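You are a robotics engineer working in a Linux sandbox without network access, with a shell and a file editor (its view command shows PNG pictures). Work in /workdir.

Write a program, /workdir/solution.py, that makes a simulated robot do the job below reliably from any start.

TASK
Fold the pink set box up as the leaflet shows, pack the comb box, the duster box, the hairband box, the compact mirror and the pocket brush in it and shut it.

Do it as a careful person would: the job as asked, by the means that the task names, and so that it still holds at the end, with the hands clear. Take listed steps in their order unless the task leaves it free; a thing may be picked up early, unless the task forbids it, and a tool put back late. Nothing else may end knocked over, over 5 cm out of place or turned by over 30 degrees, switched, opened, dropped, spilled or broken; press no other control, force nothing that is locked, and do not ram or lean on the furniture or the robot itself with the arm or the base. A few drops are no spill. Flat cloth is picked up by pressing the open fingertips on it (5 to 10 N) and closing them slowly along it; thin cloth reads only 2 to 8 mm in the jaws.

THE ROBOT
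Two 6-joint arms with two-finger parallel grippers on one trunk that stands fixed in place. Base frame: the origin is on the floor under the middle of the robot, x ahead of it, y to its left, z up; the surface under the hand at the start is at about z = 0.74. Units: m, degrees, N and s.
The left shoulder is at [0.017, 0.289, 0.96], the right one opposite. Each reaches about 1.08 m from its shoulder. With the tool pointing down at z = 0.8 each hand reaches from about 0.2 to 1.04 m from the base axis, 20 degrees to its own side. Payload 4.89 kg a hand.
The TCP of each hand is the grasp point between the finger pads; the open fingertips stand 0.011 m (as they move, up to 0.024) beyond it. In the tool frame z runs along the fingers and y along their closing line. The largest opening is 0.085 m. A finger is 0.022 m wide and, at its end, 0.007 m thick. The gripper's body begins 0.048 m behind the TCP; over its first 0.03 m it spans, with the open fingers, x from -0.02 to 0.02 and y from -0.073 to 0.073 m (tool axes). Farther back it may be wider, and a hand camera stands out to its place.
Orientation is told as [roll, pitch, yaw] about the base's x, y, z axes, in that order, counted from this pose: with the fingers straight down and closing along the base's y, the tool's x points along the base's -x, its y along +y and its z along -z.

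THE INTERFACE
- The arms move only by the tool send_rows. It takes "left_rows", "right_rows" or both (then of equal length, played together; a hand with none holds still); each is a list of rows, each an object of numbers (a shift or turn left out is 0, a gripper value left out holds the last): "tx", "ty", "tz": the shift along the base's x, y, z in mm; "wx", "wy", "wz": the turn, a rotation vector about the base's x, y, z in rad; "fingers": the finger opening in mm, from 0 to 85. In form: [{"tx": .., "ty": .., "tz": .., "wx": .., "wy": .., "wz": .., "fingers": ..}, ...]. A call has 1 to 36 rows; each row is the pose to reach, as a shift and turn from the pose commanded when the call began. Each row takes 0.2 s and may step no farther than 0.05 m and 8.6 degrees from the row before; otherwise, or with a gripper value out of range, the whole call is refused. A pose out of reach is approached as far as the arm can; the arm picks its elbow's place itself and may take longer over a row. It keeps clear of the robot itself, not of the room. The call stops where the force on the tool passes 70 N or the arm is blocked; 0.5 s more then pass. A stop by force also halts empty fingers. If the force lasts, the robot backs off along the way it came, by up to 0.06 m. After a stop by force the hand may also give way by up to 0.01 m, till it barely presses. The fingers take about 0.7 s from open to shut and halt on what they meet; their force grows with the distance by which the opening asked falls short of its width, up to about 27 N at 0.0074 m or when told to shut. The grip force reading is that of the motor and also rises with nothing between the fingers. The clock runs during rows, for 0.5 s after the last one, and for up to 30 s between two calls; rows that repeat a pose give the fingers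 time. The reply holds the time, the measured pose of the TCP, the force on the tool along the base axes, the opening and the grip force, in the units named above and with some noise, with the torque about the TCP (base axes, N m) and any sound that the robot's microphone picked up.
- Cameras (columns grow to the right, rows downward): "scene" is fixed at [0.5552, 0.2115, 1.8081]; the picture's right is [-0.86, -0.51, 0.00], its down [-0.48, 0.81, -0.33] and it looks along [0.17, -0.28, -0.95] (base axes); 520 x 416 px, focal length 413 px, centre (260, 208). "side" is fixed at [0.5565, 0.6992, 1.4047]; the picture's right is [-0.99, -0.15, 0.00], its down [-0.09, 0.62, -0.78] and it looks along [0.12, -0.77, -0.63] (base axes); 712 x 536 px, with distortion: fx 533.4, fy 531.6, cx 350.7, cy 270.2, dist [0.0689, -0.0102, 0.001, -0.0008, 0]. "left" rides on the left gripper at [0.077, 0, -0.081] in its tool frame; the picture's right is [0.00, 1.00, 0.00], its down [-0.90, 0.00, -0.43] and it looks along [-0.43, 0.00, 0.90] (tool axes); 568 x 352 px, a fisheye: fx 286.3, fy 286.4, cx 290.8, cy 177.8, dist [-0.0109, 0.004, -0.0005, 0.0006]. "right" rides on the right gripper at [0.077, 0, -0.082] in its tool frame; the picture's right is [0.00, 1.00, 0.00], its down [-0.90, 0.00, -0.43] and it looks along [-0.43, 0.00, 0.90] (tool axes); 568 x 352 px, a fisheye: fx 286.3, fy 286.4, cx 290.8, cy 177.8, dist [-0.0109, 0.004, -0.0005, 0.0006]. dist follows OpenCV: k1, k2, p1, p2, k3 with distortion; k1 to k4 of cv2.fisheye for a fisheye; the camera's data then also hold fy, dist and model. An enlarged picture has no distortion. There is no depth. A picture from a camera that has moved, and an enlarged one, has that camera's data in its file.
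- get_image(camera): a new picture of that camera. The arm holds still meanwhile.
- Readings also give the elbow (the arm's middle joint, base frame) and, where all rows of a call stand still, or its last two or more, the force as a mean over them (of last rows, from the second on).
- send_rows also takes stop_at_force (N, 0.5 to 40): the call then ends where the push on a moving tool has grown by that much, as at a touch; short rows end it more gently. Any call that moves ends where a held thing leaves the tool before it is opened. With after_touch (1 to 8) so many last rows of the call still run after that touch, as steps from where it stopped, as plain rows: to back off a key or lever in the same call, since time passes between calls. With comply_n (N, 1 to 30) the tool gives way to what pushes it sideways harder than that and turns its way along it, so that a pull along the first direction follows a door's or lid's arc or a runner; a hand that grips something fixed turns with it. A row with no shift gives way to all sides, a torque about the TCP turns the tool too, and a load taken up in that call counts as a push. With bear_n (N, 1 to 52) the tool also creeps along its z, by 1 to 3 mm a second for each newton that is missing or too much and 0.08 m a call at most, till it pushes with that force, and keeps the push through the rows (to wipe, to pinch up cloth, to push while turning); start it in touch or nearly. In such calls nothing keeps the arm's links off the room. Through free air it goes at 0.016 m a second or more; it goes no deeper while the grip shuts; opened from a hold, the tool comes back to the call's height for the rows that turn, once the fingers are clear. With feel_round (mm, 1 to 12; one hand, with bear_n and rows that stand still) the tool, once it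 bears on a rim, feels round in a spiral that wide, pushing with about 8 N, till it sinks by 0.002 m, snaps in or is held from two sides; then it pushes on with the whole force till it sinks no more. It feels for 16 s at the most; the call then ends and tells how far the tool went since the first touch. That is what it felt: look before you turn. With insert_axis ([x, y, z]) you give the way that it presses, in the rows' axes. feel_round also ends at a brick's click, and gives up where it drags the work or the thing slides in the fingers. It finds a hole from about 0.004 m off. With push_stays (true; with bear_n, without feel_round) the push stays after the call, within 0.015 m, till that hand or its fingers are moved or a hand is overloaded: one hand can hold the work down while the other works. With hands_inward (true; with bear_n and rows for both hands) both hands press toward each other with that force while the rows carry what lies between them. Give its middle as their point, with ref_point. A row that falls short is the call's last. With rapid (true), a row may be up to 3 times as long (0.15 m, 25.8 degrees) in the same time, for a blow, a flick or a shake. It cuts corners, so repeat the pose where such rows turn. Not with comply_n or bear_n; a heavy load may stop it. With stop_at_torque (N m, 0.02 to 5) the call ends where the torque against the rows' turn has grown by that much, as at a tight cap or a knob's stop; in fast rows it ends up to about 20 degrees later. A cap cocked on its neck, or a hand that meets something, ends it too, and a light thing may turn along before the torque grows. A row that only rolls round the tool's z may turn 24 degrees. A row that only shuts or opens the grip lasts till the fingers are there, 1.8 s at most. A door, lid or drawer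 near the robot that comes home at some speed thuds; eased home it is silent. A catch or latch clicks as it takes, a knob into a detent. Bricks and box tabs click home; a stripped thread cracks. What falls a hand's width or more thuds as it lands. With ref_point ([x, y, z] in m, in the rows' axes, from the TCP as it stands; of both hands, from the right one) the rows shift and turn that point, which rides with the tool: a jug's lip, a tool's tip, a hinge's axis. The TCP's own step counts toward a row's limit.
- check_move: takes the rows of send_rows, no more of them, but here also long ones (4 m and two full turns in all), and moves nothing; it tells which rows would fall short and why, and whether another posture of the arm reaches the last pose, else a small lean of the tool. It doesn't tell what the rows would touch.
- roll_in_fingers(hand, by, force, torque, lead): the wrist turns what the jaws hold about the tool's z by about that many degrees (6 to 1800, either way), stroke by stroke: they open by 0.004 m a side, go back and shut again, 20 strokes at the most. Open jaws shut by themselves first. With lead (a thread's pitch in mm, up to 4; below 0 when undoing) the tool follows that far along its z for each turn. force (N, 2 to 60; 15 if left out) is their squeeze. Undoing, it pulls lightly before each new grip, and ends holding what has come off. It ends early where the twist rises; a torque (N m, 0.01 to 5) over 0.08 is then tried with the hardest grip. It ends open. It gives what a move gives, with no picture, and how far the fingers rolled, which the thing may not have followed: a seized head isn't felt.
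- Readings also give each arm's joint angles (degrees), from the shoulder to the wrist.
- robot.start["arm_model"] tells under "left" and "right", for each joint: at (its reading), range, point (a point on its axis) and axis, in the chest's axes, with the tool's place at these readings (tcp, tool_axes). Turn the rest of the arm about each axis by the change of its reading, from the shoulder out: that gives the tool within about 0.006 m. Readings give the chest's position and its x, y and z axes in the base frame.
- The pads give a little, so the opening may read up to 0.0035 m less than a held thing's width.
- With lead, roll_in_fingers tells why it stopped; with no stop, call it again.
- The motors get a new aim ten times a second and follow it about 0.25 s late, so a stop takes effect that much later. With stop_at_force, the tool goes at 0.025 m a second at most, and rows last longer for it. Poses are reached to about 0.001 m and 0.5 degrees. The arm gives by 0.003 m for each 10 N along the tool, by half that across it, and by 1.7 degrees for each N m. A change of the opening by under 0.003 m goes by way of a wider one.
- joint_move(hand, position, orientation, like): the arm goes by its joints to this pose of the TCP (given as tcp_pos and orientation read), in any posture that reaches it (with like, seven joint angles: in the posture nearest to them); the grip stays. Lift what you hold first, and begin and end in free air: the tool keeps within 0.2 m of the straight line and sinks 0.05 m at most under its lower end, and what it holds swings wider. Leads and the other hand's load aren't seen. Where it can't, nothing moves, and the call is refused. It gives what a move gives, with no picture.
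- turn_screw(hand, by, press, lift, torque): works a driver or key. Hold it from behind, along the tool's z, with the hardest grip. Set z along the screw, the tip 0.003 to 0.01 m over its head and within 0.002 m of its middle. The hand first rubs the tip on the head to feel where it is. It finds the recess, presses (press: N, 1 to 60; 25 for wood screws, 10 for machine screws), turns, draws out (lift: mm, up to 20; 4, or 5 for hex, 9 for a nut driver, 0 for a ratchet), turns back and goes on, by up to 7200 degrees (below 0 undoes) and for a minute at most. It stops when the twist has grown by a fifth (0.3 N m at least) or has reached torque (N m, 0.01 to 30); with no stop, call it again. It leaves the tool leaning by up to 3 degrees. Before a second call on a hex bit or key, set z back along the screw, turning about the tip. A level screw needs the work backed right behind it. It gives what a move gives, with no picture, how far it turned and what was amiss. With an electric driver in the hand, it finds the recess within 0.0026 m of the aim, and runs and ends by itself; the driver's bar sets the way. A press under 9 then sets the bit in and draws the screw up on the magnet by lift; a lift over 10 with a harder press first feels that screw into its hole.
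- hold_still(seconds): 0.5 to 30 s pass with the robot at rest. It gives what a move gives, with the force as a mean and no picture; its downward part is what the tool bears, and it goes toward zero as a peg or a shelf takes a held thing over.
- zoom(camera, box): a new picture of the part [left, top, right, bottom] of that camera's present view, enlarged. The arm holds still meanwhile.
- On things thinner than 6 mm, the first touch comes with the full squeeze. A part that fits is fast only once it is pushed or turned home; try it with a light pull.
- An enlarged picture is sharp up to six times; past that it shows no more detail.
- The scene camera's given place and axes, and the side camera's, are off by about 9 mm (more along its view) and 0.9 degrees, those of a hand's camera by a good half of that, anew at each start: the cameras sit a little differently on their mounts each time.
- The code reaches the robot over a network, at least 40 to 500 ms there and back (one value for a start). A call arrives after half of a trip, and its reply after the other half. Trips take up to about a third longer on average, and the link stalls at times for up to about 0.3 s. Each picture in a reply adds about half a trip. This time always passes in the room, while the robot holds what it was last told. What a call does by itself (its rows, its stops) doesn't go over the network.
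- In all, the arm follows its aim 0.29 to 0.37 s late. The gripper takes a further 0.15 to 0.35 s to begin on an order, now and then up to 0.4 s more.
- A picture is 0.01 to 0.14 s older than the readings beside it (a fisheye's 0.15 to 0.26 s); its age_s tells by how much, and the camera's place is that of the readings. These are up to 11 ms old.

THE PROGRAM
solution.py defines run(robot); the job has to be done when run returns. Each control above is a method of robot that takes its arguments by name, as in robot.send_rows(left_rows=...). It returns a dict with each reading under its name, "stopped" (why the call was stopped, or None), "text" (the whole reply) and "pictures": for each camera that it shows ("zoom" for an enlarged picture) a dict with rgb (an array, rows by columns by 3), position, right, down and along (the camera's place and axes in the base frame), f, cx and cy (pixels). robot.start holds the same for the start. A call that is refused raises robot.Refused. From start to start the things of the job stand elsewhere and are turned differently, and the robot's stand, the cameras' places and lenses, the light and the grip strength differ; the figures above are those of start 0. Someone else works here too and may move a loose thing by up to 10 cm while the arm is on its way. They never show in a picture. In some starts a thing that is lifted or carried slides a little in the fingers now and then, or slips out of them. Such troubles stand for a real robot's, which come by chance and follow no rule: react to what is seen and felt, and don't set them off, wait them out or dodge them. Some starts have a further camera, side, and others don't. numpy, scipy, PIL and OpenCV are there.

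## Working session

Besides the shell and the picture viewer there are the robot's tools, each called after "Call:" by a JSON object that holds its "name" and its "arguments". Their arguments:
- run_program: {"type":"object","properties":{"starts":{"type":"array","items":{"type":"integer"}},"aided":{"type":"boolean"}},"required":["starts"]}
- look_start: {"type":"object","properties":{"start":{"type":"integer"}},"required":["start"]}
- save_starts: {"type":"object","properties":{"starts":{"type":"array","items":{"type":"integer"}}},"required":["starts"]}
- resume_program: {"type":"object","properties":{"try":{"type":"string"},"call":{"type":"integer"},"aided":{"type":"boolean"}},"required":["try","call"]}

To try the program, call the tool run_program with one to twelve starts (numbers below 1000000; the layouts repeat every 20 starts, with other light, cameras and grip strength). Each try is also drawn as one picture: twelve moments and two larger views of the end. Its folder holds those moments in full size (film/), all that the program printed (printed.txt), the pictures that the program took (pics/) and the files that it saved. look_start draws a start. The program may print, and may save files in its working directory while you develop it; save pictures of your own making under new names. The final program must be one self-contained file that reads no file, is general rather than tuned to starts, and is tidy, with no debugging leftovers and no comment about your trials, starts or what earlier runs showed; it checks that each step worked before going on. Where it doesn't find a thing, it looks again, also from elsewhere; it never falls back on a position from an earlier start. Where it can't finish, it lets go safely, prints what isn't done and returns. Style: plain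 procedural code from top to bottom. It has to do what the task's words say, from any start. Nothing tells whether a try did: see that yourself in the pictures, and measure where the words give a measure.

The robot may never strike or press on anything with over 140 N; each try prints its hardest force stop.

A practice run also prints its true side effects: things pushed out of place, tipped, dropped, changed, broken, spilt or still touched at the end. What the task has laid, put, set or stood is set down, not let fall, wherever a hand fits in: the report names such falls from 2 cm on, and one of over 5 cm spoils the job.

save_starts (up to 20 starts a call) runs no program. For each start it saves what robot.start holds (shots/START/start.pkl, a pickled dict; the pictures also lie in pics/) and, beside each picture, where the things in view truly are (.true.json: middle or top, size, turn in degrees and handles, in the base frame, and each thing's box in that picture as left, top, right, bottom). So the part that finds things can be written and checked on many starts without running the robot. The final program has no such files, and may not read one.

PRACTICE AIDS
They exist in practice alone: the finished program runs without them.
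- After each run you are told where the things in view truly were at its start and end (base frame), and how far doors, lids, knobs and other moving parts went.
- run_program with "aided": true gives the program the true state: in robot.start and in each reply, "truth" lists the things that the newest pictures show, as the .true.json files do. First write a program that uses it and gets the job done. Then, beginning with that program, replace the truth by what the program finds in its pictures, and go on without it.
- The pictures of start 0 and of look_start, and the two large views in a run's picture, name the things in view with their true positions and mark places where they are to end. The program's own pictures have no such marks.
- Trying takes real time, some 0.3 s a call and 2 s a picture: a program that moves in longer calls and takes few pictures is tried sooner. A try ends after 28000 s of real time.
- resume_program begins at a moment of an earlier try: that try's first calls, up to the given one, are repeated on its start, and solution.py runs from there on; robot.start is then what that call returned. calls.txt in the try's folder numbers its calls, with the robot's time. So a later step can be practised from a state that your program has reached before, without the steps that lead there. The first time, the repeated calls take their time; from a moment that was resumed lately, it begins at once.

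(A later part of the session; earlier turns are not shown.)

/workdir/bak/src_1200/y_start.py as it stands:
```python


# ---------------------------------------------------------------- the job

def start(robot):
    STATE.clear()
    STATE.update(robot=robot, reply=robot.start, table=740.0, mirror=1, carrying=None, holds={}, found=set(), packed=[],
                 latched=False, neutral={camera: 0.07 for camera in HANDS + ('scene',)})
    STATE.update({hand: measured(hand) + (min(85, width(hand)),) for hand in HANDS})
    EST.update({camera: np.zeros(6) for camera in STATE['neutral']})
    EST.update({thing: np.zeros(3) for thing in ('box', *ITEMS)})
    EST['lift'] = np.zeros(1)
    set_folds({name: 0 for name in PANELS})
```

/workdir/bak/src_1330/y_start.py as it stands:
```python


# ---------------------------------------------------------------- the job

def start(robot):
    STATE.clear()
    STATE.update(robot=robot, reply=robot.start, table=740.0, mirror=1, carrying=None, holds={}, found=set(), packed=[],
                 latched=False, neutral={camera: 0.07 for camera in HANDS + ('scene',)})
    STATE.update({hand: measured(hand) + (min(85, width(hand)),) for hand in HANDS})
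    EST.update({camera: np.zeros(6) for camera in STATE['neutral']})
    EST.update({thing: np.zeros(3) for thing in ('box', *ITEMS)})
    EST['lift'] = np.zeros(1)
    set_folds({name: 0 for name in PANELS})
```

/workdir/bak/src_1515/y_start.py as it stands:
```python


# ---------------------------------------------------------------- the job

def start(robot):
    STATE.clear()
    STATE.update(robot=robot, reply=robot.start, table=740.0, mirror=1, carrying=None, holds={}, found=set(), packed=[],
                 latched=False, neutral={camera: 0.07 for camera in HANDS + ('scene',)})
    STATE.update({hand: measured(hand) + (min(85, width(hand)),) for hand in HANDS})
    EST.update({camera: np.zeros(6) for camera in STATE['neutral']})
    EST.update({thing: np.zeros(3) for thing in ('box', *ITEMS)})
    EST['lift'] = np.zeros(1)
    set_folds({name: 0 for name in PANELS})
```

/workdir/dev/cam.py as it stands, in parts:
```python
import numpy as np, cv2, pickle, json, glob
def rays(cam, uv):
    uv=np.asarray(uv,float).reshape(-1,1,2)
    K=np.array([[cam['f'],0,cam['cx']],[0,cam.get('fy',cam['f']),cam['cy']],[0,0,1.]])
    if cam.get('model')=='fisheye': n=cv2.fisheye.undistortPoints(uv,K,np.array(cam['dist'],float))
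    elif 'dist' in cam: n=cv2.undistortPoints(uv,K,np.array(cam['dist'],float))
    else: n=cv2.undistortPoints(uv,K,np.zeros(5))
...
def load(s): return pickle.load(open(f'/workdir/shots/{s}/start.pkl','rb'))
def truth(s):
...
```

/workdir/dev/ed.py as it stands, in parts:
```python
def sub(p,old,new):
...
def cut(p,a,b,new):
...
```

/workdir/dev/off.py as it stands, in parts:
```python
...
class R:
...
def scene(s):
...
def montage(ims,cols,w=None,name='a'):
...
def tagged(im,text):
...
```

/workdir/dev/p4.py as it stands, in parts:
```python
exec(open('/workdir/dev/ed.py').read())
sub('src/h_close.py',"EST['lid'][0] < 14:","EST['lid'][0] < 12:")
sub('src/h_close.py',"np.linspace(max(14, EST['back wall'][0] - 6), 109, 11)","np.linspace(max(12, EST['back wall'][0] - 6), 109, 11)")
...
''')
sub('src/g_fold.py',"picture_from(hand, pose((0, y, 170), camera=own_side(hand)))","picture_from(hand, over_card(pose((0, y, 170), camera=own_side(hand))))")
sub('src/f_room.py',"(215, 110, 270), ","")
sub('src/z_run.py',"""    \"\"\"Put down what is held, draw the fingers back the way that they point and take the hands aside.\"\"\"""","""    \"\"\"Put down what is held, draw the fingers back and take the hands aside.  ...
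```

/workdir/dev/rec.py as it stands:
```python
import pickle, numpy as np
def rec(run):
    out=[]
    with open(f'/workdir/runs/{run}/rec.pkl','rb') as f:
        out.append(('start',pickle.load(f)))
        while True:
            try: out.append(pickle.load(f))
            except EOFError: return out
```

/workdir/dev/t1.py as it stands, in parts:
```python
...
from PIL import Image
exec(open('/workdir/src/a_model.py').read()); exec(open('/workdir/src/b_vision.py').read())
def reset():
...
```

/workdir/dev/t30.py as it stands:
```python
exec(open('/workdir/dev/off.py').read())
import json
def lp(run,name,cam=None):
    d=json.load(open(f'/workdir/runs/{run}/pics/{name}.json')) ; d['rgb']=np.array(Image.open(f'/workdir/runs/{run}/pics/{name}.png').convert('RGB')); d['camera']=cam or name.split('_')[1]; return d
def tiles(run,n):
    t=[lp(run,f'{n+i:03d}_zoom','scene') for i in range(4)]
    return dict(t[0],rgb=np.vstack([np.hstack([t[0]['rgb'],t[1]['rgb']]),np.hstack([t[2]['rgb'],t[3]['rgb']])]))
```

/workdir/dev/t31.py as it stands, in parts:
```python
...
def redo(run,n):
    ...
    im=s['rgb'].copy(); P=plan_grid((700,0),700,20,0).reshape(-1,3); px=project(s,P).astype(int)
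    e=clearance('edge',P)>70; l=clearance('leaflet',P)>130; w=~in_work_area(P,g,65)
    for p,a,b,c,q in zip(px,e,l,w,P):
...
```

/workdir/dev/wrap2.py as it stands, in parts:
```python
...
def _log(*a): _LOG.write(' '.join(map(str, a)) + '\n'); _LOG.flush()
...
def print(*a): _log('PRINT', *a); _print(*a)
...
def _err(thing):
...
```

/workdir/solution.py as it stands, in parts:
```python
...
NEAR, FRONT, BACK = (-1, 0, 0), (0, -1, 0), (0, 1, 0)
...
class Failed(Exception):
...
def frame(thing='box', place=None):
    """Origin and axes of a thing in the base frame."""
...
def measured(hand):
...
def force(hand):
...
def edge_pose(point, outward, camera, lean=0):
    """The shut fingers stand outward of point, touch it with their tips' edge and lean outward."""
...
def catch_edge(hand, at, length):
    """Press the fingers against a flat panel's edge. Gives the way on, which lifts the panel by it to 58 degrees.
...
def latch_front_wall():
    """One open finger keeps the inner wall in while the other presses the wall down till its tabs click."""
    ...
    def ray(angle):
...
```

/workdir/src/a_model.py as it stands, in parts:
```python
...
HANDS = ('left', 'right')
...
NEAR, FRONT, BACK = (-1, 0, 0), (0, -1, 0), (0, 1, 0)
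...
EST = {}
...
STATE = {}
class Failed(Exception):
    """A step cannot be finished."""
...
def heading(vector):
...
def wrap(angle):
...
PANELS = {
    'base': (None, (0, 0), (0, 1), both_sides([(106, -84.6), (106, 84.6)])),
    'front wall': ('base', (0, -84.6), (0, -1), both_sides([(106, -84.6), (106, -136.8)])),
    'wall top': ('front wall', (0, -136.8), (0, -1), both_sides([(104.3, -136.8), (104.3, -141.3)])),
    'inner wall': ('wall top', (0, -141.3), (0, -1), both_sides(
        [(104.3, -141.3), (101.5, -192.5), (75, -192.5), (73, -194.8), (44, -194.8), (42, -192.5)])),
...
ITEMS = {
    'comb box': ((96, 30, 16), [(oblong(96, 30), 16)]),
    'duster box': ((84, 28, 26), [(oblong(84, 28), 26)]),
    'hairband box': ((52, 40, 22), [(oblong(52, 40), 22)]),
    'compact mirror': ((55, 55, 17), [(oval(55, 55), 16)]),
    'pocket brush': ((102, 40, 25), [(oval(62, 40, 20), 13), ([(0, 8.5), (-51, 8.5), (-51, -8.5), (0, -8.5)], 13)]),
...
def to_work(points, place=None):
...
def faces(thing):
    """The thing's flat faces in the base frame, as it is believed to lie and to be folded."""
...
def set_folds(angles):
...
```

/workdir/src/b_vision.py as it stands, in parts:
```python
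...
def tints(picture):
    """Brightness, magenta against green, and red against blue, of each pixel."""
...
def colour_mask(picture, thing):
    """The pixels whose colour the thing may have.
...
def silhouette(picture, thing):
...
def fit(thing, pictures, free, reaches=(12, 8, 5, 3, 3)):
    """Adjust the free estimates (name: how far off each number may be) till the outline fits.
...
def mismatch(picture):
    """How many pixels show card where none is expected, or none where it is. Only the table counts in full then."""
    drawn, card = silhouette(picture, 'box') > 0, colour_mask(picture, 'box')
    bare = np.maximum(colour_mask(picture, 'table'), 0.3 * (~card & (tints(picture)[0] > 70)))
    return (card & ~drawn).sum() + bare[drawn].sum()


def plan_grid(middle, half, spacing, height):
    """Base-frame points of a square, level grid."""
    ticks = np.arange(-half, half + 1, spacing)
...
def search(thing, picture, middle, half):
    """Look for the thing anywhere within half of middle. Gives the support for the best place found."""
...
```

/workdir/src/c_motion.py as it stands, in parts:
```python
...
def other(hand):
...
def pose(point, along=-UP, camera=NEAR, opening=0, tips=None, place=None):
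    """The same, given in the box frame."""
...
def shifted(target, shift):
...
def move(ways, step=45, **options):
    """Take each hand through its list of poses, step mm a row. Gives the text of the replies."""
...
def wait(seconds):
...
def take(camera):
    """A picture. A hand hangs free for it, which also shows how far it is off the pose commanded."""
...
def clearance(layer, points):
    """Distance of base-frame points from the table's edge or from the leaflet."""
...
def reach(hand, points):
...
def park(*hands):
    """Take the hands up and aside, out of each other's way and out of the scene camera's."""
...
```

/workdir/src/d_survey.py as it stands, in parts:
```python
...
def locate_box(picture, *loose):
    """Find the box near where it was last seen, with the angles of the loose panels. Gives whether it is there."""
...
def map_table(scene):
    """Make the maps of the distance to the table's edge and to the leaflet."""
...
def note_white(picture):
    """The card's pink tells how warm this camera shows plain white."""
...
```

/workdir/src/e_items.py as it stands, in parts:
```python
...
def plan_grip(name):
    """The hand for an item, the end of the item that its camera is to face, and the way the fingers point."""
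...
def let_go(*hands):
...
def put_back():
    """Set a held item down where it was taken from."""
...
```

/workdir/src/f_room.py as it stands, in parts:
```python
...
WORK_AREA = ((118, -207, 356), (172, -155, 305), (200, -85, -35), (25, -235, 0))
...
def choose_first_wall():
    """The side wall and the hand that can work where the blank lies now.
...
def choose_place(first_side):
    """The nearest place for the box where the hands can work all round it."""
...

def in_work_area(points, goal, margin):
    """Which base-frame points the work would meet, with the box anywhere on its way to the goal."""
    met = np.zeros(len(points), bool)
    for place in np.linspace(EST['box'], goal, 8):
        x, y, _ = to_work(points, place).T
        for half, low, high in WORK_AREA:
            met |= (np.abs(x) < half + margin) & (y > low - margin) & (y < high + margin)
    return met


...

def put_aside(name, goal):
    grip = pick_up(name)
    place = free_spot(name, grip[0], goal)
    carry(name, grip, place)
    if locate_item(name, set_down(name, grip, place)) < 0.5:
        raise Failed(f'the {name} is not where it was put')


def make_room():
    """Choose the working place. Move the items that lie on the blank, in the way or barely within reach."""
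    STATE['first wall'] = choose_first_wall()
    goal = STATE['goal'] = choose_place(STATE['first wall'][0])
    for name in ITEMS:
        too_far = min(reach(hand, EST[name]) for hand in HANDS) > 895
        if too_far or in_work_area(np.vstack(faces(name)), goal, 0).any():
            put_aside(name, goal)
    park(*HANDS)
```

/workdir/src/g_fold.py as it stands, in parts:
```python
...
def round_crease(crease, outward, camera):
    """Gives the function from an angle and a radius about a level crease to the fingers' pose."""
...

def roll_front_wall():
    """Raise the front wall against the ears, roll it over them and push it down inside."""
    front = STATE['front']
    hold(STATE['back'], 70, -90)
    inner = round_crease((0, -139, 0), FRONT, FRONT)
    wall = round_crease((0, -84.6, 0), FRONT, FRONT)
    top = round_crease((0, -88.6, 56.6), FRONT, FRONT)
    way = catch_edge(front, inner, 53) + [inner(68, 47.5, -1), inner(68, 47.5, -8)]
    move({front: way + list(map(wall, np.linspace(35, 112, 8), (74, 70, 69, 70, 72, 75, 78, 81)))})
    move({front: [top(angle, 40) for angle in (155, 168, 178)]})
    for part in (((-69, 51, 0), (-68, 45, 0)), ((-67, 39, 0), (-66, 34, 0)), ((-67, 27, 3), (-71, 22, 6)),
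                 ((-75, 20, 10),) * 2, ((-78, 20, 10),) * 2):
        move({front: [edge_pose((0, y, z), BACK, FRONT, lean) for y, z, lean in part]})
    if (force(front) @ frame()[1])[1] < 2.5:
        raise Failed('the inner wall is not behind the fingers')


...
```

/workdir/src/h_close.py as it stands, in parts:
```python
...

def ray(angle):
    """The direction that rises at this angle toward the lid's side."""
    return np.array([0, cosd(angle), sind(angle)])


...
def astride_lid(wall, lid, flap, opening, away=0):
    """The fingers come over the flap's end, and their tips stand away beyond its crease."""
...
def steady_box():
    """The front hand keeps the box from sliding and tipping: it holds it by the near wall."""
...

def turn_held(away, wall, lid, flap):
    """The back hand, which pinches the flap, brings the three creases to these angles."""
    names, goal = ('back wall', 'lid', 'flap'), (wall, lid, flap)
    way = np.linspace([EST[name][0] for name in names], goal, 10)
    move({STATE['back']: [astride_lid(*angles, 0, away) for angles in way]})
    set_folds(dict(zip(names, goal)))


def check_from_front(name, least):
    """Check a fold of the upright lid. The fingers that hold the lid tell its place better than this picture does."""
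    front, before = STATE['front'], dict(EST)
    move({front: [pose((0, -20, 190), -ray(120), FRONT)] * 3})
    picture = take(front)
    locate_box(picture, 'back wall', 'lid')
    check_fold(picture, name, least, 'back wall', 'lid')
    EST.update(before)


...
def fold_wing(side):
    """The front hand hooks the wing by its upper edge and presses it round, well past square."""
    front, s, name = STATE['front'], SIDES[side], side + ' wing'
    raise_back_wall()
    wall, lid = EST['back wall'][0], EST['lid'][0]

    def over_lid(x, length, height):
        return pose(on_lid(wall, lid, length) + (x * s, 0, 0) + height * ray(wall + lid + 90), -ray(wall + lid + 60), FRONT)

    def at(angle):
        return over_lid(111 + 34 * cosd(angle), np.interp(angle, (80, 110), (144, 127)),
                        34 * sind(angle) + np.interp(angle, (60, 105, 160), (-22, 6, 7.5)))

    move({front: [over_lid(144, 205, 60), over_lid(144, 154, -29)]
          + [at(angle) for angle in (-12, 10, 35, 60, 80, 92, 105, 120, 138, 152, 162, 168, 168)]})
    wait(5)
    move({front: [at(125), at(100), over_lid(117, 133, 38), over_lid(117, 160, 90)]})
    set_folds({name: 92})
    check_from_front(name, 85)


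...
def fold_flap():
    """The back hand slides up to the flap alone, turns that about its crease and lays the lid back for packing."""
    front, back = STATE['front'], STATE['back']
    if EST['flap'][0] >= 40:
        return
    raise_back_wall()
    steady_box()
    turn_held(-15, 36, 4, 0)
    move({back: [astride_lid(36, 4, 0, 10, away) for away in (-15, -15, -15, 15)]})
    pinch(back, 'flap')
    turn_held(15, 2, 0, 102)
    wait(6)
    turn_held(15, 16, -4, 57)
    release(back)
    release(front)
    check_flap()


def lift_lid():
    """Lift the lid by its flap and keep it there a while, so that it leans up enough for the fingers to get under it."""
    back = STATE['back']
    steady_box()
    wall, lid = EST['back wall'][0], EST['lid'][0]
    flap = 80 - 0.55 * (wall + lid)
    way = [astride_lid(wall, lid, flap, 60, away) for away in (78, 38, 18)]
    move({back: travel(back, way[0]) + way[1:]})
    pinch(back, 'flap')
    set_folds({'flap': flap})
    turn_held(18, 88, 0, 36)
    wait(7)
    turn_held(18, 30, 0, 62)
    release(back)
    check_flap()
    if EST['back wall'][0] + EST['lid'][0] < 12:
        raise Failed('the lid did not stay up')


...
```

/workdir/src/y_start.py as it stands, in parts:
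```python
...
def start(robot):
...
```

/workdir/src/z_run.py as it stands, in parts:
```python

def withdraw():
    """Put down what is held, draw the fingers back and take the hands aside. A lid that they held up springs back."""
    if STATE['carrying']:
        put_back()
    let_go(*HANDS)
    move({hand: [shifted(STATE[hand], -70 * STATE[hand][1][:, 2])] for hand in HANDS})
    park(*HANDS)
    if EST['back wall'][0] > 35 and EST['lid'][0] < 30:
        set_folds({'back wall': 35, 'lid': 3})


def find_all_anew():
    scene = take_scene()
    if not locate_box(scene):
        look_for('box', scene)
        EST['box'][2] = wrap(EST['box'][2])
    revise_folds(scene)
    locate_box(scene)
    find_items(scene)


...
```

```bash
cd /workdir; sed -n '/^\[13[5-9]\]/,$p' runs/051_start58/log.txt | cut -c1-170 | head -90; sed -i 's/for goal in (.*/for goal in ((82,0,34),(84,0,30),(86,0,28),(88,0,26),(84,0,34)):/' dev/t34.py; python3 dev/t34.py | sed -n '6,7p;11,13p;19p'
```

```text
[135] fold_wing t=320.8 Fw=157
[136] fold_wing t=326.4 
[137] fold_wing t=328.1 Fw=92
[138] check_from_front t=330.1 
[139] check_from_front pic left 
   > box True sup=0.93 [666. -33. -92.] err=(0.3,-0.2,-0.06) back wall=76 lid=12
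   > seen far wing=95
   > box True sup=0.92 [666. -33. -92.] err=(0.3,-0.0,0.01) far wing=93 back wall=77 lid=11
[140] fold_wing t=335.1 Nw=160
[141] fold_wing t=340.6 
[142] fold_wing t=342.4 Nw=94
[143] check_from_front t=344.3 
[144] check_from_front pic left 
   > box True sup=0.90 [666. -33. -92.] err=(0.5,0.0,0.13) back wall=76 lid=13
   > seen near wing=90
   > box True sup=0.90 [666. -34. -92.] err=(0.5,0.3,0.09) near wing=92 back wall=76 lid=12
[145] picture_from t=346.9 
[146] picture_from pic left 
   > box True sup=0.86 [667. -33. -92.] err=(1.2,-0.6,0.14)
[147] steady_box t=349.5 
[148] steady_box t=351.9 
[149] pinch t=353.6 w=2.2 
[150] turn_held t=356.5 w=1.9 lid=2
[151] fold_flap t=358.6 lid=-0
[152] pinch t=360.4 w=1.9 
[153] turn_held t=364.1 w=1.9 flap=102
[154] fold_flap t=370.6 
[155] turn_held t=373.4 B(0,-3,0) w=1.9 flap=56
[156] release t=375.9 
[157] release t=377.0 bw=6
[158] release t=378.6 
[159] release t=379.9 
[160] picture_from t=382.6 
[161] picture_from pic right 
   > seen flap=75
   > box True sup=0.92 [667. -33. -92.] err=(1.1,-0.7,-0.24) flap=56 back wall=8 lid=-2 flap=56
[162] picture_from t=385.1 
[163] picture_from pic left 
   > box True sup=0.82 [667. -33. -92.] err=(0.9,-0.5,0.02)
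[164] steady_box t=387.6 
[165] steady_box t=389.9 
[166] pinch t=391.7 w=2.0 
[167] lift_lid t=394.4 
[168] pinch t=396.4 w=2.0 flap=79
[169] turn_held t=399.3 B(-4,0,4) w=2.0 flap=33 lid=24
[170] lift_lid t=406.9 F(3,-0,0) B(-3,1,3) 
[171] turn_held t=409.6 F(-2,-3,0) w=2.0 flap=60 lid=21
[172] release t=411.2 lid=12 iw=94
[173] release t=412.3 bw=10 lid=9
[174] picture_from t=414.7 
[175] picture_from pic right 
   > seen flap=70
   > box True sup=0.93 [667. -33. -92.] err=(1.5,-0.6,-0.14) flap=58 back wall=13 lid=6 flap=58
[176] shut_lid t=419.4 
[177] shut_lid t=424.5 lid=23
[178] release t=426.1 
[179] release t=427.2 bw=87
[180] shut_lid t=429.0 
[181] shut_lid t=431.3 lid=64 bw=90
[182] shut_lid t=432.9 flap=72
[183] shut_lid t=434.4 flap=107 lid=71 bw=86
[184] shut_lid t=435.6 flap=104 lid=80 bw=88
[185] shut_lid t=436.7 lid=85 flap=92
[186] shut_lid t=438.3 
[187] shut_lid t=440.2 B(-3,3,12) lid=92 flap=89 bw=90
[188] shut_lid t=448.8 B(-3,3,11) 
[189] shut_lid t=450.9 lid=94 flap=86 bw=88
[190] picture_from t=453.7 
[191] picture_from pic left 
   > box True sup=0.82 [668. -31. -92.] err=(0.8,-0.5,-0.02)
[192] park t=458.1 
[193] picture_from t=460.9 Fbe=90
[194] picture_from pic right 
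   > seen lid=94
[195] park t=465.0 
PRINT The box is folded, packed and shut.
END real 450
 4 [ 611. -190.  100.] | e 0 m34@3 j5>84 | e 0 m35@3 j5>84 | e 0 m32@3 j5>84 | e 0 m29@3 j5>84 | e 0 m27@3 j5>84
 5 [ 642. -165.  105.] | e 0 m32@3 j5>84 | e 0 m33@3 j5>84 | e 0 m30@3 j5>84 | e 0 m26@3 j5>84 | e 0 m25@3 j5>84
 9 [ 687.  109. -103.] | e 0 m36@3 j5>83 | e 0 m36@3 j5>83 | e 0 m34@3 j5>83 | e 0 m31@3 j5>83 | e 0 m30@3 j5>83
10 [ 660. -143.  104.] | e 0 m34@3 j5>84 | e 0 m35@3 j5>84 | e 0 m32@3 j5>84 | e 0 m29@3 j5>84 | e 0 m27@3 j5>84
11 [ 664.  139. -105.] | e 0 m34@3 j5>84 | e 0 m34@3 j5>84 | e 0 m31@3 j5>84 | e 0 m28@3 j5>84 | e 0 m27@3 j5>84
17 [ 663. -140.  104.] | e 0 m34@3 j5>84 | e 0 m35@3 j5>84 | e 0 m32@3 j5>84 | e 0 m29@3 j5>84 | e 0 m27@3 j5>84
```

```bash
cd /workdir; cat > dev/t35.py <<'E'
exec(open('/workdir/dev/t30.py').read())
import os
def calib(run):
    start(R(load(0)))
    sc=lp(run,'002_scene'); search('box',sc,(700,0),720); note_white(sc)
    EST['box'][2]=wrap(EST['box'][2]); STATE['mirror']=np.sign(EST['box'][2]); STATE['back'], STATE['front'] = HANDS if STATE['mirror'] > 0 else HANDS[::-1]
    names=[f[:-4] for f in sorted(os.listdir(f'/workdir/runs/{run}/pics')) if f.endswith(('left.png','right.png')) and not f.startswith('000')]
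    P=[lp(run,n) for n in names[:6]]; mount = (4, 4, 6, 0.4, 0.4, 0.4)
    fit('box', P, {'box': (25, 25, 2), 'left': mount, 'right': mount}, (30, 24, 18, 12, 8, 5, 3, 3))
    for p in P[-2:]: note_white(p)
    return names[6:]
def mism(picture,w):
    drawn, card = silhouette(picture, 'box') > 0, colour_mask(picture, 'box')
    bare = np.maximum(colour_mask(picture, 'table'), w * (~card & (tints(picture)[0] > 70)))
    return (card & ~drawn).sum() + bare[drawn].sum()
ims=[]
for s in (403,406,407,408,410,411,414,418,419):
    run=f'052_start{s}'; names=calib(run)
    P=[lp(run,n) for n in names]; P=[p for p in P if p['camera']==STATE['front'] and abs(p['along'][2]+0.997)<0.004 and abs(p['position'][2]-1.055)<0.025]
    for k,p in enumerate(P[:3]):
        d=np.array(p['down']); yaw=heading(d); EST['box']=np.array([0,0,yaw]); t=pose((0,-20,190),-ray(120),FRONT); c=t[0]+t[1]@(77,0,-81)
        EST['box'][:2]=1000*np.array(p['position'][:2])-c[:2]
        set_folds({n:90 for n in PANELS if n!='base'}); set_folds({'back wall':72,'lid':17,'flap':0,'far wing':92*(k>0),'near wing':92*(k>1)})
        ok=locate_box(p,'back wall','lid'); line=f'{s} {k} {ok}'
        for name in ('far wing','near wing'):
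            keep=dict(EST); res=[]
            for w in (0.3,1):
                def f(a): set_folds({name:a}); return mism(p,w)
                res.append(min(range(0,111,5),key=f))
            set_folds({name:92}); locate_box(p,name,'back wall','lid'); a=EST[name][0]
            folded=silhouette(p,'box')>0; set_folds({name:30}); strip=(silhouette(p,'box')>0)&~folded
            line+=f' | {name} {res} fit {a:.0f} strip {colour_mask(p,"box")[strip].mean():.2f}'; EST.update(keep)
        print(line)
        if s==403: im=p['rgb'].copy(); im[colour_mask(p,'box')]//=2; ims.append(im)
montage(ims,2,700)
E
python3 dev/t35.py
```

```text
Traceback (most recent call last):
  File "/workdir/dev/t35.py", line 35, in <module>
    montage(ims,2,700)
    ~~~~~~~^^^^^^^^^^^
  File "<string>", line 27, in montage
ValueError: max() iterable argument is empty
```

```bash
cd /workdir; cat runs/052_start403/pics/150_right.json; echo; sed -i "s/abs(p\['along'\]\[2\]+0.997)<0.004 and abs(p\['position'\]\[2\]-1.055)<0.025/abs(p['along'][2]+0.56)<0.04/" dev/t35.py; python3 dev/t35.py
```

```text
{"position": [0.6575, -0.1907, 0.9846], "right": [-0.9999, 0.0128, 0.001], "down": [0.008, 0.5661, 0.8243], "along": [0.01, 0.8242, -0.5661], "f": 286.3, "cx": 290.8, "cy": 177.8, "fy": 286.4, "dist": [-0.0109, 0.004, -0.0005, 0.0006], "model": "fisheye", "age_s": 0.23}
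403 0 True | far wing [25, 20] fit 92 strip 0.86 | near wing [0, 0] fit 92 strip 0.72
403 1 True | far wing [30, 95] fit 94 strip 0.33 | near wing [0, 0] fit 75 strip 0.23
406 0 True | far wing [0, 0] fit 90 strip 0.67 | near wing [5, 0] fit 91 strip 0.69
406 1 True | far wing [90, 95] fit 95 strip 0.01 | near wing [5, 0] fit 90 strip 0.72
406 2 True | far wing [90, 95] fit 94 strip 0.02 | near wing [90, 90] fit 94 strip 0.01
407 0 True | far wing [0, 0] fit 92 strip 0.67 | near wing [0, 0] fit 93 strip 0.66
407 1 True | far wing [90, 90] fit 92 strip 0.00 | near wing [0, 0] fit 93 strip 0.66
407 2 True | far wing [90, 90] fit 93 strip 0.00 | near wing [90, 95] fit 96 strip 0.00
408 0 True | far wing [0, 0] fit 93 strip 0.64 | near wing [5, 5] fit 76 strip 0.17
408 1 True | far wing [90, 95] fit 98 strip 0.00 | near wing [5, 0] fit 70 strip 0.20
408 2 True | far wing [90, 95] fit 97 strip 0.00 | near wing [90, 90] fit 96 strip 0.01
410 0 True | far wing [0, 0] fit 89 strip 0.78 | near wing [0, 0] fit 92 strip 0.69
410 1 True | far wing [95, 95] fit 93 strip 0.02 | near wing [0, 0] fit 92 strip 0.70
410 2 True | far wing [95, 95] fit 92 strip 0.02 | near wing [90, 95] fit 97 strip 0.00
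411 0 True | far wing [0, 0] fit 92 strip 0.68 | near wing [5, 0] fit 91 strip 0.69
411 1 True | far wing [95, 95] fit 94 strip 0.03 | near wing [5, 0] fit 91 strip 0.70
411 2 True | far wing [95, 95] fit 94 strip 0.03 | near wing [90, 95] fit 92 strip 0.00
414 0 True | far wing [0, 0] fit 92 strip 0.65 | near wing [10, 5] fit 89 strip 0.72
414 1 True | far wing [90, 95] fit 95 strip 0.01 | near wing [20, 5] fit 87 strip 0.72
414 2 True | far wing [90, 95] fit 95 strip 0.01 | near wing [90, 90] fit 94 strip 0.00
418 0 True | far wing [0, 0] fit 92 strip 0.65 | near wing [5, 5] fit 92 strip 0.71
418 1 True | far wing [90, 90] fit 97 strip 0.00 | near wing [5, 5] fit 92 strip 0.82
418 2 True | far wing [90, 95] fit 96 strip 0.00 | near wing [90, 90] fit 97 strip 0.03
419 0 True | far wing [0, 0] fit 88 strip 0.73 | near wing [5, 0] fit 93 strip 0.69
419 1 True | far wing [90, 90] fit 96 strip 0.00 | near wing [5, 0] fit 69 strip 0.18
419 2 True | far wing [90, 95] fit 96 strip 0.00 | near wing [90, 90] fit 93 strip 0.01
```

```bash
cd /workdir; python3 - <<'E'
exec(open('dev/ed.py').read())
sub('src/b_vision.py','''    """How many pixels show card where none is expected, or none where it is. Only the table counts in full then."""
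    drawn, card = silhouette(picture, 'box') > 0, colour_mask(picture, 'box')
    bare = np.maximum(colour_mask(picture, 'table'), 0.3 * (~card & (tints(picture)[0] > 70)))
    return (card & ~drawn).sum() + bare[drawn].sum()
''','''    """How many pixels show card where none is expected, or none where it is.

    A pale pixel may be glare on the card and counts little, unless the card is seen from its shaded side.
    """
    drawn, card = silhouette(picture, 'box') > 0, colour_mask(picture, 'box')
    pale = (~card & (tints(picture)[0] > 70)) * (1 if picture.get('shaded') else 0.3)
    return (card & ~drawn).sum() + np.maximum(colour_mask(picture, 'table'), pale)[drawn].sum()
''')
cut('src/f_room.py','def in_work_area','def put_aside','''def gap_to_work(points, goal):
    """How far base-frame points are from the work, with the box anywhere on its way to the goal."""
    gaps = []
    for place in np.linspace(EST['box'], goal, 8):
        x, y, _ = to_work(points, place).T
        gaps += [np.max([np.abs(x) - half, low - y, y - high], axis=0) for half, low, high in WORK_AREA]
    return np.min(gaps, axis=0)


def free_spot(name, hand, goal):
    """The nearest place for an item that is within easy reach and out of the way, or else the least cramped one."""
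    spots = plan_grid(EST[name], 600, 10, 0).reshape(-1, 3)
    apart = {item: np.linalg.norm(spots[:, :2] - EST[item][:2], axis=1) for item in ITEMS}
    way = apart.pop(name)
    amiss = np.max([70 - clearance('edge', spots), (130 - clearance('leaflet', spots)) / 2,
                    1.5 * (65 - gap_to_work(spots, goal)), 380 - reach(hand, spots), (reach(hand, spots) - 820) / 2,
                    *(2 * (115 - gap) for gap in apart.values())], axis=0).clip(0)
    best = np.argmin(way + 50 * amiss)
    if amiss[best] > 35:
        raise Failed(f'there is no free spot for the {name}')
    return np.append(spots[best, :2], EST[name][2])


''')
sub('src/f_room.py',"in_work_area(np.vstack(faces(name)), goal, 0).any()","gap_to_work(np.vstack(faces(name)), goal).min() < 0")
sub('src/g_fold.py','''    top = round_crease((0, -88.6, 56.6), FRONT, FRONT)
''','')
sub('src/g_fold.py','''    move({front: way + list(map(wall, np.linspace(35, 112, 8), (74, 70, 69, 70, 72, 75, 78, 81)))})
    move({front: [top(angle, 40) for angle in (155, 168, 178)]})
''','''    move({front: way + list(map(wall, np.linspace(35, 112, 8), (72, 66, 63, 62, 62, 63, 65, 67)))})
    move({front: [wall(122, 68)] * 2})
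''')
h='src/h_close.py'
sub(h,'''def ray(angle):''','''# How far beyond the flap's crease the fingertips stand when they hold the one or the other.
HELD_AT = {'lid': -15, 'flap': 16}


def ray(angle):''')
sub(h,'''def turn_held(away, wall, lid, flap):
    """The back hand, which pinches the flap, brings the three creases to these angles."""
    names, goal = ('back wall', 'lid', 'flap'), (wall, lid, flap)
    way = np.linspace([EST[name][0] for name in names], goal, 10)
    move({STATE['back']: [astride_lid(*angles, 0, away) for angles in way]})
''','''def turn_held(wall, lid, flap):
    """The back hand, which pinches the lid or its flap, brings the three creases to these angles."""
    back, names, goal = STATE['back'], ('back wall', 'lid', 'flap'), (wall, lid, flap)
    way = np.linspace([EST[name][0] for name in names], goal, 10)
    move({back: [astride_lid(*angles, 0, HELD_AT[STATE['holds'][back]]) for angles in way]})
''')
s=open(h).read()
import re
s=re.sub(r'turn_held\((-15|15|18), ','turn_held(',s)
s=s.replace('turn_held(88, 0, 36)\n    wait(7)','turn_held(84, 0, 31)\n    wait(9)').replace('for away in (78, 38, 18)','for away in (76, 36, 16)').replace('(-15, -15, -15, 15)','(-15, -15, -15, 16)')
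s=s.replace("    picture = take(front)\n    locate_box(picture, 'back wall', 'lid')","    picture = dict(take(front), shaded=True)\n    locate_box(picture, 'back wall', 'lid')").replace("check_from_front(name, 85)","check_from_front(name, 82)")
open(h,'w').write(s)
cut('src/z_run.py','def withdraw','def find_all_anew','''def lay_lid_back():
    """Lay down the lid that the back hand holds, for the box would tip over if it were let fall."""
    try:
        steady_box()
        turn_held(4, 0, EST['flap'][0])
        wait(4)
    finally:
        del STATE['holds'][STATE['back']]


def withdraw():
    """Put down what is held, draw the fingers back and take the hands aside. An open back wall springs back then."""
    if STATE['carrying']:
        put_back()
    if STATE['holds'].get(STATE.get('back')) in HELD_AT:
        lay_lid_back()
    let_go(*HANDS)
    move({hand: [shifted(STATE[hand], -70 * STATE[hand][1][:, 2])] for hand in HANDS})
    park(*HANDS)
    if EST['back wall'][0] > 35 and EST['lid'][0] < 30:
        set_folds({'back wall': 35, 'lid': 3})


''')
E
grep -n "turn_held\|in_work_area" src/[a-w]_*.py src/z_run.py; sed -i 's/in_work_area(P,g,65)/(gap_to_work(P,g)<65)/' dev/t31.py
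cat > dev/t36.py <<'E'
exec(open('/workdir/dev/t31.py').read().split("if __name__")[0])
def room():
    side,hand=choose_first_wall(); g=choose_place(side); out=[]
    for name in ITEMS:
        if min(reach(h, EST[name]) for h in HANDS) > 895 or gap_to_work(np.vstack(faces(name)), g).min() < 0:
            h=plan_grip(name)[0]
            try: p=free_spot(name,h,g)
            except Failed as e: out.append(str(e)); continue
            old=EST[name]; EST[name]=p; q=np.append(p[:2],0)[None]
            out.append(f"{name[:5]} {np.linalg.norm(p[:2]-old[:2]):.0f}mm e{clearance('edge',q)[0]:.0f} l{clearance('leaflet',q)[0]:.0f} w{gap_to_work(q,g)[0]:.0f} r{reach(h,q)[0]:.0f}")
    return out
for run in ('052_start413','052_start417'):
    redo(run,27); print(run,room())
for sd in range(20):
    pic,T=scene(sd); map_table(pic)
    for n in ITEMS: EST[n]=np.array([*(1000*np.array(T[n]['centre'][:2])),T[n]['yaw']]) if n in T else np.array([0,0,0.])
    print(sd,room())
E
python3 dev/t36.py
```

```text
src/h_close.py:81:def turn_held(wall, lid, flap):
src/h_close.py:105:    turn_held(89, 5, 0)
src/h_close.py:107:    turn_held(72, 17, 0)
src/h_close.py:145:    turn_held(36, 4, 0)
src/h_close.py:148:    turn_held(2, 0, 102)
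src/h_close.py:150:    turn_held(16, -4, 57)
src/h_close.py:166:    turn_held(84, 0, 31)
src/h_close.py:168:    turn_held(30, 0, 62)
src/z_run.py:7:        turn_held(4, 0, EST['flap'][0])
052_start413 ['duste 186mm e67 l183 w181 r822']
052_start417 ['compa 224mm e81 l274 w98 r763', 'pocke 133mm e200 l159 w60 r831']
0 ['duste 221mm e230 l262 w66 r691']
1 ['hairb 106mm e143 l362 w67 r569']
2 ['comb  170mm e79 l408 w67 r418', 'duste 120mm e257 l136 w67 r677']
3 []
4 ['duste 41mm e268 l287 w69 r719']
5 ['pocke 22mm e123 l421 w66 r579']
6 ['compa 80mm e167 l343 w69 r552']
7 ['hairb 130mm e135 l461 w66 r473']
8 ['hairb 186mm e141 l314 w69 r618']
9 ['comb  160mm e178 l341 w82 r820', 'duste 236mm e188 l393 w67 r704']
10 ['duste 45mm e214 l257 w66 r700']
11 []
12 ['compa 80mm e78 l390 w70 r566']
13 ['duste 206mm e171 l215 w110 r816', 'compa 81mm e70 l305 w66 r533']
14 []
15 ['hairb 124mm e152 l329 w65 r592']
16 ['duste 188mm e83 l432 w68 r427']
17 ['comb  89mm e241 l157 w66 r818', 'compa 67mm e95 l414 w66 r549', 'pocke 63mm e243 l290 w65 r705']
18 ['duste 260mm e80 l471 w117 r699']
19 ['comb  160mm e78 l506 w67 r418', 'hairb 71mm e149 l304 w65 r676']
```

```bash
cd /workdir; cat > src/x_402.py <<'E'

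def run(robot):
    start(robot)
    STATE.update(mirror=-1.0, front='left', back='right', table=740.3, holds={'right': 70})
    EST['box'] = np.array([552.2, -58.4, -97.0]); EST['left'] = np.array([-13.3, -3.31, -0.65, -0.24, 0.13, -0.15]); STATE['neutral']['left'] = 0.003
    set_folds({'near wall':88,'far wall':88,'near front ear':90,'far front ear':90,'near back ear':-12,'far back ear':-12})
    STATE['left'] = STATE['left'][:2] + (0,)
    front = 'left'
    def peek(tag):
        STATE['robot'].get_image(camera='scene'); _log('   ', tag, _err('box'), 'tip', to_work(measured(front)[0] + measured(front)[1][:, 2] * 24).round(1), 'F', (force(front) @ frame()[1]).round(1))
    inner = round_crease((0, -139, 0), FRONT, FRONT)
    wall = round_crease((0, -84.6, 0), FRONT, FRONT)
    way = catch_edge(front, inner, 53) + [inner(68, 47.5, -1), inner(68, 47.5, -8)]
    P = list(map(wall, np.linspace(35, 112, 8), (72, 66, 63, 62, 62, 63, 65, 67)))
    move({front: way + P[:4]}); peek('68')
    move({front: P[4:6]}); peek('90')
    move({front: P[6:]}); peek('112')
    move({front: [wall(122, 68)] * 2}); peek('122')
    for part in (((-69, 51, 0), (-68, 45, 0)), ((-67, 39, 0), (-66, 34, 0)), ((-67, 27, 3), (-71, 22, 6)),
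                 ((-75, 20, 10),) * 2, ((-78, 20, 10),) * 2):
        move({front: [edge_pose((0, y, z), BACK, FRONT, lean) for y, z, lean in part]})
    peek('in')
    latch_front_wall(); peek('latched')
E
(cat src/[a-w]_*.py src/y_start.py src/x_402.py; echo "RESUME = None"; cat dev/wrap2.py) > solution.py; python3 -m py_compile solution.py
```

```text
(no output)
```

Call:
{"name": "resume_program", "arguments": {"try": "052_start402", "call": 83, "aided": true}}

```text
start 402: the program ran to its end; ended at 286 s after 43 calls; force stops 0; side effects: travel box is still touched; picture: runs/054_start402/film.png
truly, at the start (base frame, m): pink set box middle [0.545, -0.058, 0.741], turned 171.0 degrees; comb box middle [0.464, -0.305, 0.75], turned 27.0 degrees; pink set box inside top [0.544, -0.059, 0.742], turned 171.0 degrees; duster box middle [0.616, -0.368, 0.755], turned 150.0 degrees; hairband box middle [0.711, -0.495, 0.751], turned 52.0 degrees; compact mirror middle [0.488, 0.253, 0.748], turned 101.0 degrees; pocket brush middle [0.747, 0.332, 0.752], turned 139.0 degrees; pink set box inner wall middle [0.571, 0.107, 0.741], turned to 0.0 degrees (shut 90.0, open 0.0); pink set box wall top middle [0.566, 0.08, 0.741], turned to 0.0 degrees (shut 90.0, open 0.0); pink set box front wall middle [0.562, 0.052, 0.741], turned to -0.0 degrees (shut 90.0, open 0.0); pink set box right front ear middle [0.432, 0.073, 0.741], turned to -0.0 degrees (shut 90.0, open 0.0); pink set box left front ear middle [0.692, 0.032, 0.741], turned to 0.0 degrees (shut 90.0, open 0.0); pink set box right side middle [0.414, -0.037, 0.741], turned to -0.0 degrees (shut 90.0, open 0.0); pink set box left lid wing middle [0.632, -0.296, 0.741],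 turned to -0.0 degrees (shut 90.0, open 0.0); pink set box left side middle [0.675, -0.078, 0.741], turned to 0.0 degrees (shut 90.0, open 0.0); pink set box lid flap middle [0.494, -0.374, 0.741], turned to 0.0 degrees (shut 90.0, open 0.0)
truly, at the end (base frame, m): pink set box middle [0.553, -0.056, 0.741], turned 173.0 degrees; comb box middle [0.475, -0.486, 0.748], turned 27.0 degrees; pink set box inside top [0.552, -0.058, 0.742], turned 173.0 degrees; duster box middle [0.736, -0.369, 0.753], turned 151.0 degrees; hairband box middle [0.711, -0.495, 0.751], turned 52.0 degrees; compact mirror middle [0.488, 0.253, 0.748], turned 101.0 degrees; pocket brush middle [0.747, 0.332, 0.752], turned 139.0 degrees; pink set box back wall middle [0.539, -0.166, 0.741], turned to 0.4 degrees (shut 90.0, open 0.0); pink set box front wall middle [0.566, 0.054, 0.741], turned to -0.0 degrees (shut 90.0, open 0.0); pink set box left front ear middle [0.64, 0.015, 0.768], turned to 90.5 degrees (shut 90.0, open 0.0); pink set box right front ear middle [0.48, 0.038, 0.773], turned to 85.8 degrees (shut 90.0, open 0.0); pink set box left back ear middle [0.65, -0.179, 0.766], turned to -11.8 degrees (shut 90.0, open 0.0); pink set box wall top middle [0.57, 0.082, 0.741], turned to -0.4 degrees (shut 90.0, open 0.0); pink set box right back ear middle [0.422, -0.15, 0.764], turned to -10.8 degrees (shut 90.0, open 0.0); pink set box left side middle [0.658, -0.07, 0.767], turned to 88.5 degrees (shut 90.0, open 0.0); pink set box inner wall middle [0.572, 0.101, 0.76], turned to 49.6 degrees (shut 90.0, open 0.0)
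truly, parts that move: pink set box inner wall turns from 90 (shut) to 0 (open) degrees: 0 at the start, 0 to 78.2 on the way, 49.6 at the end; pink set box wall top turns from 90 (shut) to 0 (open) degrees: 0 at the start, -0.4 to 0 on the way, -0.4 at the end; pink set box front wall turns from 90 (shut) to 0 (open) degrees: -0 at the start, -0.8 to -0 on the way, -0 at the end; pink set box right front ear turns from 90 (shut) to 0 (open) degrees: -0 at the start, -0 to 88.6 on the way, 85.8 at the end; pink set box left front ear turns from 90 (shut) to 0 (open) degrees: 0 at the start, 0 to 90.6 on the way, 90.5 at the end; pink set box right side turns from 90 (shut) to 0 (open) degrees: -0 at the start, -0 to 87.8 on the way, 75.6 at the end; pink set box left lid wing turns from 90 (shut) to 0 (open) degrees: -0 at the start, -0 to -0 on the way, 0 at the end; pink set box left side turns from 90 (shut) to 0 (open) degrees: 0 at the start, 0 to 88.7 on the way, 88.5 at the end
CRASH
```

```bash
cd /workdir; cp bak/solution_v1.py solution.py; cat runs/054*/log.txt
```

```text
[1] catch_edge t=217.2 F(-3,0,6) B(-1,2,21) 
[2] catch_edge t=219.5 F(-4,-10,9) B(-1,2,22) 
[3] run t=222.9 B(-2,3,23) iw=78 Ffe=91 Nfe=89
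[4] peek pic scene iw=50
    68 err=(0.7,1.4,0.12) tip [   0.5 -120.8   58.5] F [ 1.2  0.4 -0.3]
[5] run t=224.8 B(-2,2,22) 
[6] peek pic scene 
    90 err=(0.4,1.3,-0.02) tip [ -0.2 -97.9  63.6] F [-0.6 -0.7  0.3]
[7] run t=226.6 B(-1,3,22) 
[8] peek pic scene 
    112 err=(0.4,1.3,-0.02) tip [ -2.2 -72.3  62.8] F [ 0.2 -0.2  0.2]
[9] run t=228.5 B(-1,2,22) 
[10] peek pic scene 
    122 err=(0.4,1.3,-0.02) tip [ -2.5 -61.1  58.9] F [-0.   0.7  0.3]
[11] run t=230.4 B(-1,3,23) 
[12] run t=231.7 B(-2,3,24) 
[13] run t=233.1 B(-2,2,24) 
[14] run t=234.5 B(-2,3,22) 
[15] run t=235.9 B(-1,2,22) 
[16] peek pic scene 
    in err=(0.0,1.6,0.06) tip [ -0.5 -69.8  18.9] F [ 0.5 -0.1 -0.4]
[17] latch_front_wall t=238.8 B(-1,2,22) 
[18] latch_front_wall t=242.1 B(0,2,22) 
[19] press t=243.4 B(-1,2,21) 
[20] <genexpr> t=245.0 B(-1,1,22) Ns=87
[21] <genexpr> t=246.6 F(-2,1,4) B(-1,1,22) Ns=85
[22] <genexpr> t=248.1 F(-3,0,5) B(-1,1,22) Ns=83
[23] <genexpr> t=250.3 F(-3,0,5) B(-0,1,22) Ns=80
[24] <genexpr> t=252.0 F(-2,-0,4) B(-0,1,21) Ns=78
[25] press t=253.4 B(0,1,21) 
[26] <genexpr> t=255.1 B(-0,1,22) 
[27] <genexpr> t=256.7 F(-2,1,4) B(-0,2,22) 
[28] <genexpr> t=258.3 F(-3,1,5) B(0,1,22) 
[29] <genexpr> t=260.6 F(-2,1,4) B(-0,1,22) Nfe=86
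[30] <genexpr> t=262.2 F(-2,2,4) B(-0,1,21) 
[31] press t=263.6 B(-0,1,20) 
[32] <genexpr> t=265.2 B(-0,1,22) 
[33] <genexpr> t=266.9 F(-3,1,4) B(-0,1,21) 
[34] <genexpr> t=268.5 F(-3,-0,5) B(0,1,22) 
[35] <genexpr> t=270.7 F(-2,1,4) B(0,1,22) 
[36] <genexpr> t=272.2 F(-2,1,4) B(0,1,22) Ns=76
[37] press t=273.6 B(1,1,22) 
[38] <genexpr> t=275.2 B(-0,1,22) 
[39] <genexpr> t=276.8 F(-3,1,4) B(0,1,22) 
[40] <genexpr> t=278.4 F(-3,0,5) B(0,1,21) 
[41] <genexpr> t=280.0 F(-3,1,5) B(0,1,22) 
[42] <genexpr> t=282.2 F(-2,1,4) B(0,1,21) 
[43] latch_front_wall t=285.5 B(1,1,22) 
Traceback (most recent call last):
  File "solution.py", line 1483, in run
    try: _inner_run(_Rec(robot))
         ~~~~~~~~~~^^^^^^^^^^^^^
  File "solution.py", line 1386, in run
    latch_front_wall(); peek('latched')
    ~~~~~~~~~~~~~~~~^^
  File "solution.py", line 1125, in latch_front_wall
    raise Failed('the tabs did not click')
<run_path>.Failed: the tabs did not click

END real 156
```

```bash
cd /workdir; for f in $(ls -t runs/04[0-4]*/log.txt runs/03[5-9]*/log.txt 2>/dev/null | head -22); do echo -n "$(basename $(dirname $f)) "; grep -B2 -A1 -m1 "roll_front_wall t" $f | sed 's/ t=[0-9.]*//; s/\[[0-9]*\]//; s/roll_front_wall/R/; s/catch_edge/C/' | tr '\n' '|' | cut -c1-220; echo; done
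```

```text
044_start63 
043_start52  C F(-1,1,3) B(-1,0,18) | C F(-1,-4,5) B(-2,1,19) | R B(-2,1,18) iw=50 wt=9 fw=88 Nfe=89| R B(-2,2,18) iw=76 wt=14|

043_start49  C F(-2,1,6) B(-1,2,18) | C F(-1,-7,8) B(-1,1,18) | R B(-1,2,18) iw=63 wt=9 fw=82| R B(-0,2,18) iw=84 wt=12 fw=84 Nfe=89|

043_start68  C F(-2,3,6) B(0,-1,21) | C F(-1,-8,8) B(0,0,21) | R B(-1,1,21) iw=53 wt=7 fw=90 Nfe=90| R F(-1,0,4) B(1,1,21) iw=78 wt=12|

043_start63  C B(-1,1,18) F(-1,-1,6) | C B(-2,0,18) F(-3,-10,10) | R B(-3,1,19) iw=63 wt=9 fw=83| R B(-2,1,18) F(2,0,4) iw=83 wt=12 fw=85|

043_start174  C B(-3,1,20) | C F(-1,-9,3) B(-1,1,19) | R B(-2,1,20) iw=52 wt=7 fw=89 Nfe=90| R B(-1,1,18) iw=74 wt=12|

043_start57  C B(-2,-1,17) F(-1,-0,3) | C B(-2,-0,18) F(0,-8,6) | R B(-1,1,18) iw=54 wt=7 fw=90 Nfe=90| R B(-2,2,18) F(-0,-1,3) iw=76 wt=12 Ffe=90|

043_start70  C B(-2,-0,17) F(-1,1,6) | C B(-2,-0,17) F(2,-9,5) | R B(-1,2,16) iw=52 wt=8 fw=90 Nfe=90 Ffe=90| R B(-2,2,17) iw=74 wt=13|

043_start67  C F(-1,-0,5) B(-2,-0,20) | C F(-2,-9,9) B(-3,1,20) | R B(-3,1,22) iw=72 wt=10 fw=75| R B(-2,1,20) iw=90 fw=77 Ffe=89|

043_start58  C F(-5,-2,11) B(-1,-1,22) | C F(-3,-14,9) B(-2,1,23) | R B(-3,-0,24) iw=52 wt=8 fw=90 Ffe=90| R F(-0,-2,3) B(-2,1,24) iw=76 wt=14|

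043_start45  C B(-1,-1,17) F(-4,2,9) | C B(-2,-0,17) F(-1,-6,6) | R B(-2,-0,17) iw=65 wt=9 fw=81| R B(-2,1,17) iw=84 wt=11 fw=84|

043_start66  C F(-0,-1,5) B(-2,-0,16) | C F(-2,-8,8) B(-1,0,16) | R B(-2,1,16) iw=56 wt=8 fw=89 Ffe=90| R F(1,1,4) B(-1,1,17) iw=78 wt=12|

043_start91  C F(-1,1,6) B(-2,0,18) | C F(-0,-9,6) B(-2,1,18) | R B(-2,1,18) iw=59 wt=8 fw=87 Ffe=89| R B(-2,2,19) iw=80 wt=11|

042_start52  C B(-2,-0,16) | C F(0,-7,1) B(-2,0,15) | R B(-0,-0,14) iw=60 wt=10 fw=85 Nfe=89| R F(-1,-0,3) B(-2,1,15) iw=79 wt=13 fw=88|

042_start49  C B(-1,-1,16) | C F(0,-6,1) B(-2,-1,16) | R B(-1,1,17) fw=2 iw=42| R B(-1,1,16) |

042_start45  C B(-1,1,15) | C B(-1,2,15) F(0,-10,1) | R B(-0,2,16) iw=58 wt=8 fw=86 Ffe=89| R B(-0,2,15) iw=80 wt=12|

042_start21  C B(-2,5,19) | C F(2,-12,2) B(-1,5,18) | R B(-0,5,18) iw=68 wt=9 fw=79| R B(-1,5,18) iw=87 wt=11 fw=82|

042_start40  C B(-2,1,18) | C F(-0,-11,1) B(-2,2,18) | R B(-1,3,18) iw=61 wt=8 fw=85 Ffe=89| R B(-1,3,19) iw=83 wt=11|

042_start44  C B(-2,-1,15) | C B(-1,0,16) F(-1,-8,2) | R B(-2,2,15) iw=52 wt=7 fw=90| R B(-1,0,15) F(-0,-0,3) iw=75 wt=12|

042_start56  C B(-2,0,20) | C F(-1,-12,2) B(-1,2,18) | R B(-1,3,19) iw=57 wt=8 fw=88 Nfe=90| R B(-0,2,20) iw=78 wt=12|

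042_start53  C B(-1,1,19) | C F(-1,-11,2) B(-1,1,19) | R B(-1,3,20) iw=54 wt=7 fw=90 Nfe=90| R F(-1,0,3) B(-0,2,20) iw=78 wt=12|

042_start58  C B(-1,-1,19) | C F(-2,-6,2) B(-1,0,19) | R B(-2,0,19) iw=53 wt=7 fw=90 Nfe=90| R F(-1,-1,3) B(-1,1,20) iw=77 wt=13|
```

```bash
cd /workdir; ls runs/054_start402/film runs/053_start402/film; python3 - <<'E'
exec(open('/workdir/dev/off.py').read())
fs=sorted(glob.glob('/workdir/runs/053_start402/film/*.png'))
ims=[tagged(np.array(Image.open(f).convert('RGB')),f.split('/')[-1]) for f in fs[3:9]]; print(ims[0].shape)
montage(ims,3,600)
E
```

```text
runs/053_start402/film:
00_0s.png
01_22s.png
02_54s.png
03_72s.png
04_101s.png
05_125s.png
06_167s.png
07_204s.png
08_225s.png
09_230s.png
10_237s.png
11_241s.png

runs/054_start402/film:
00_214s.png
01_223s.png
02_225s.png
03_225s.png
04_227s.png
05_229s.png
06_236s.png
07_250s.png
08_264s.png
09_264s.png
10_278s.png
11_286s.png
(400, 640, 3)
```

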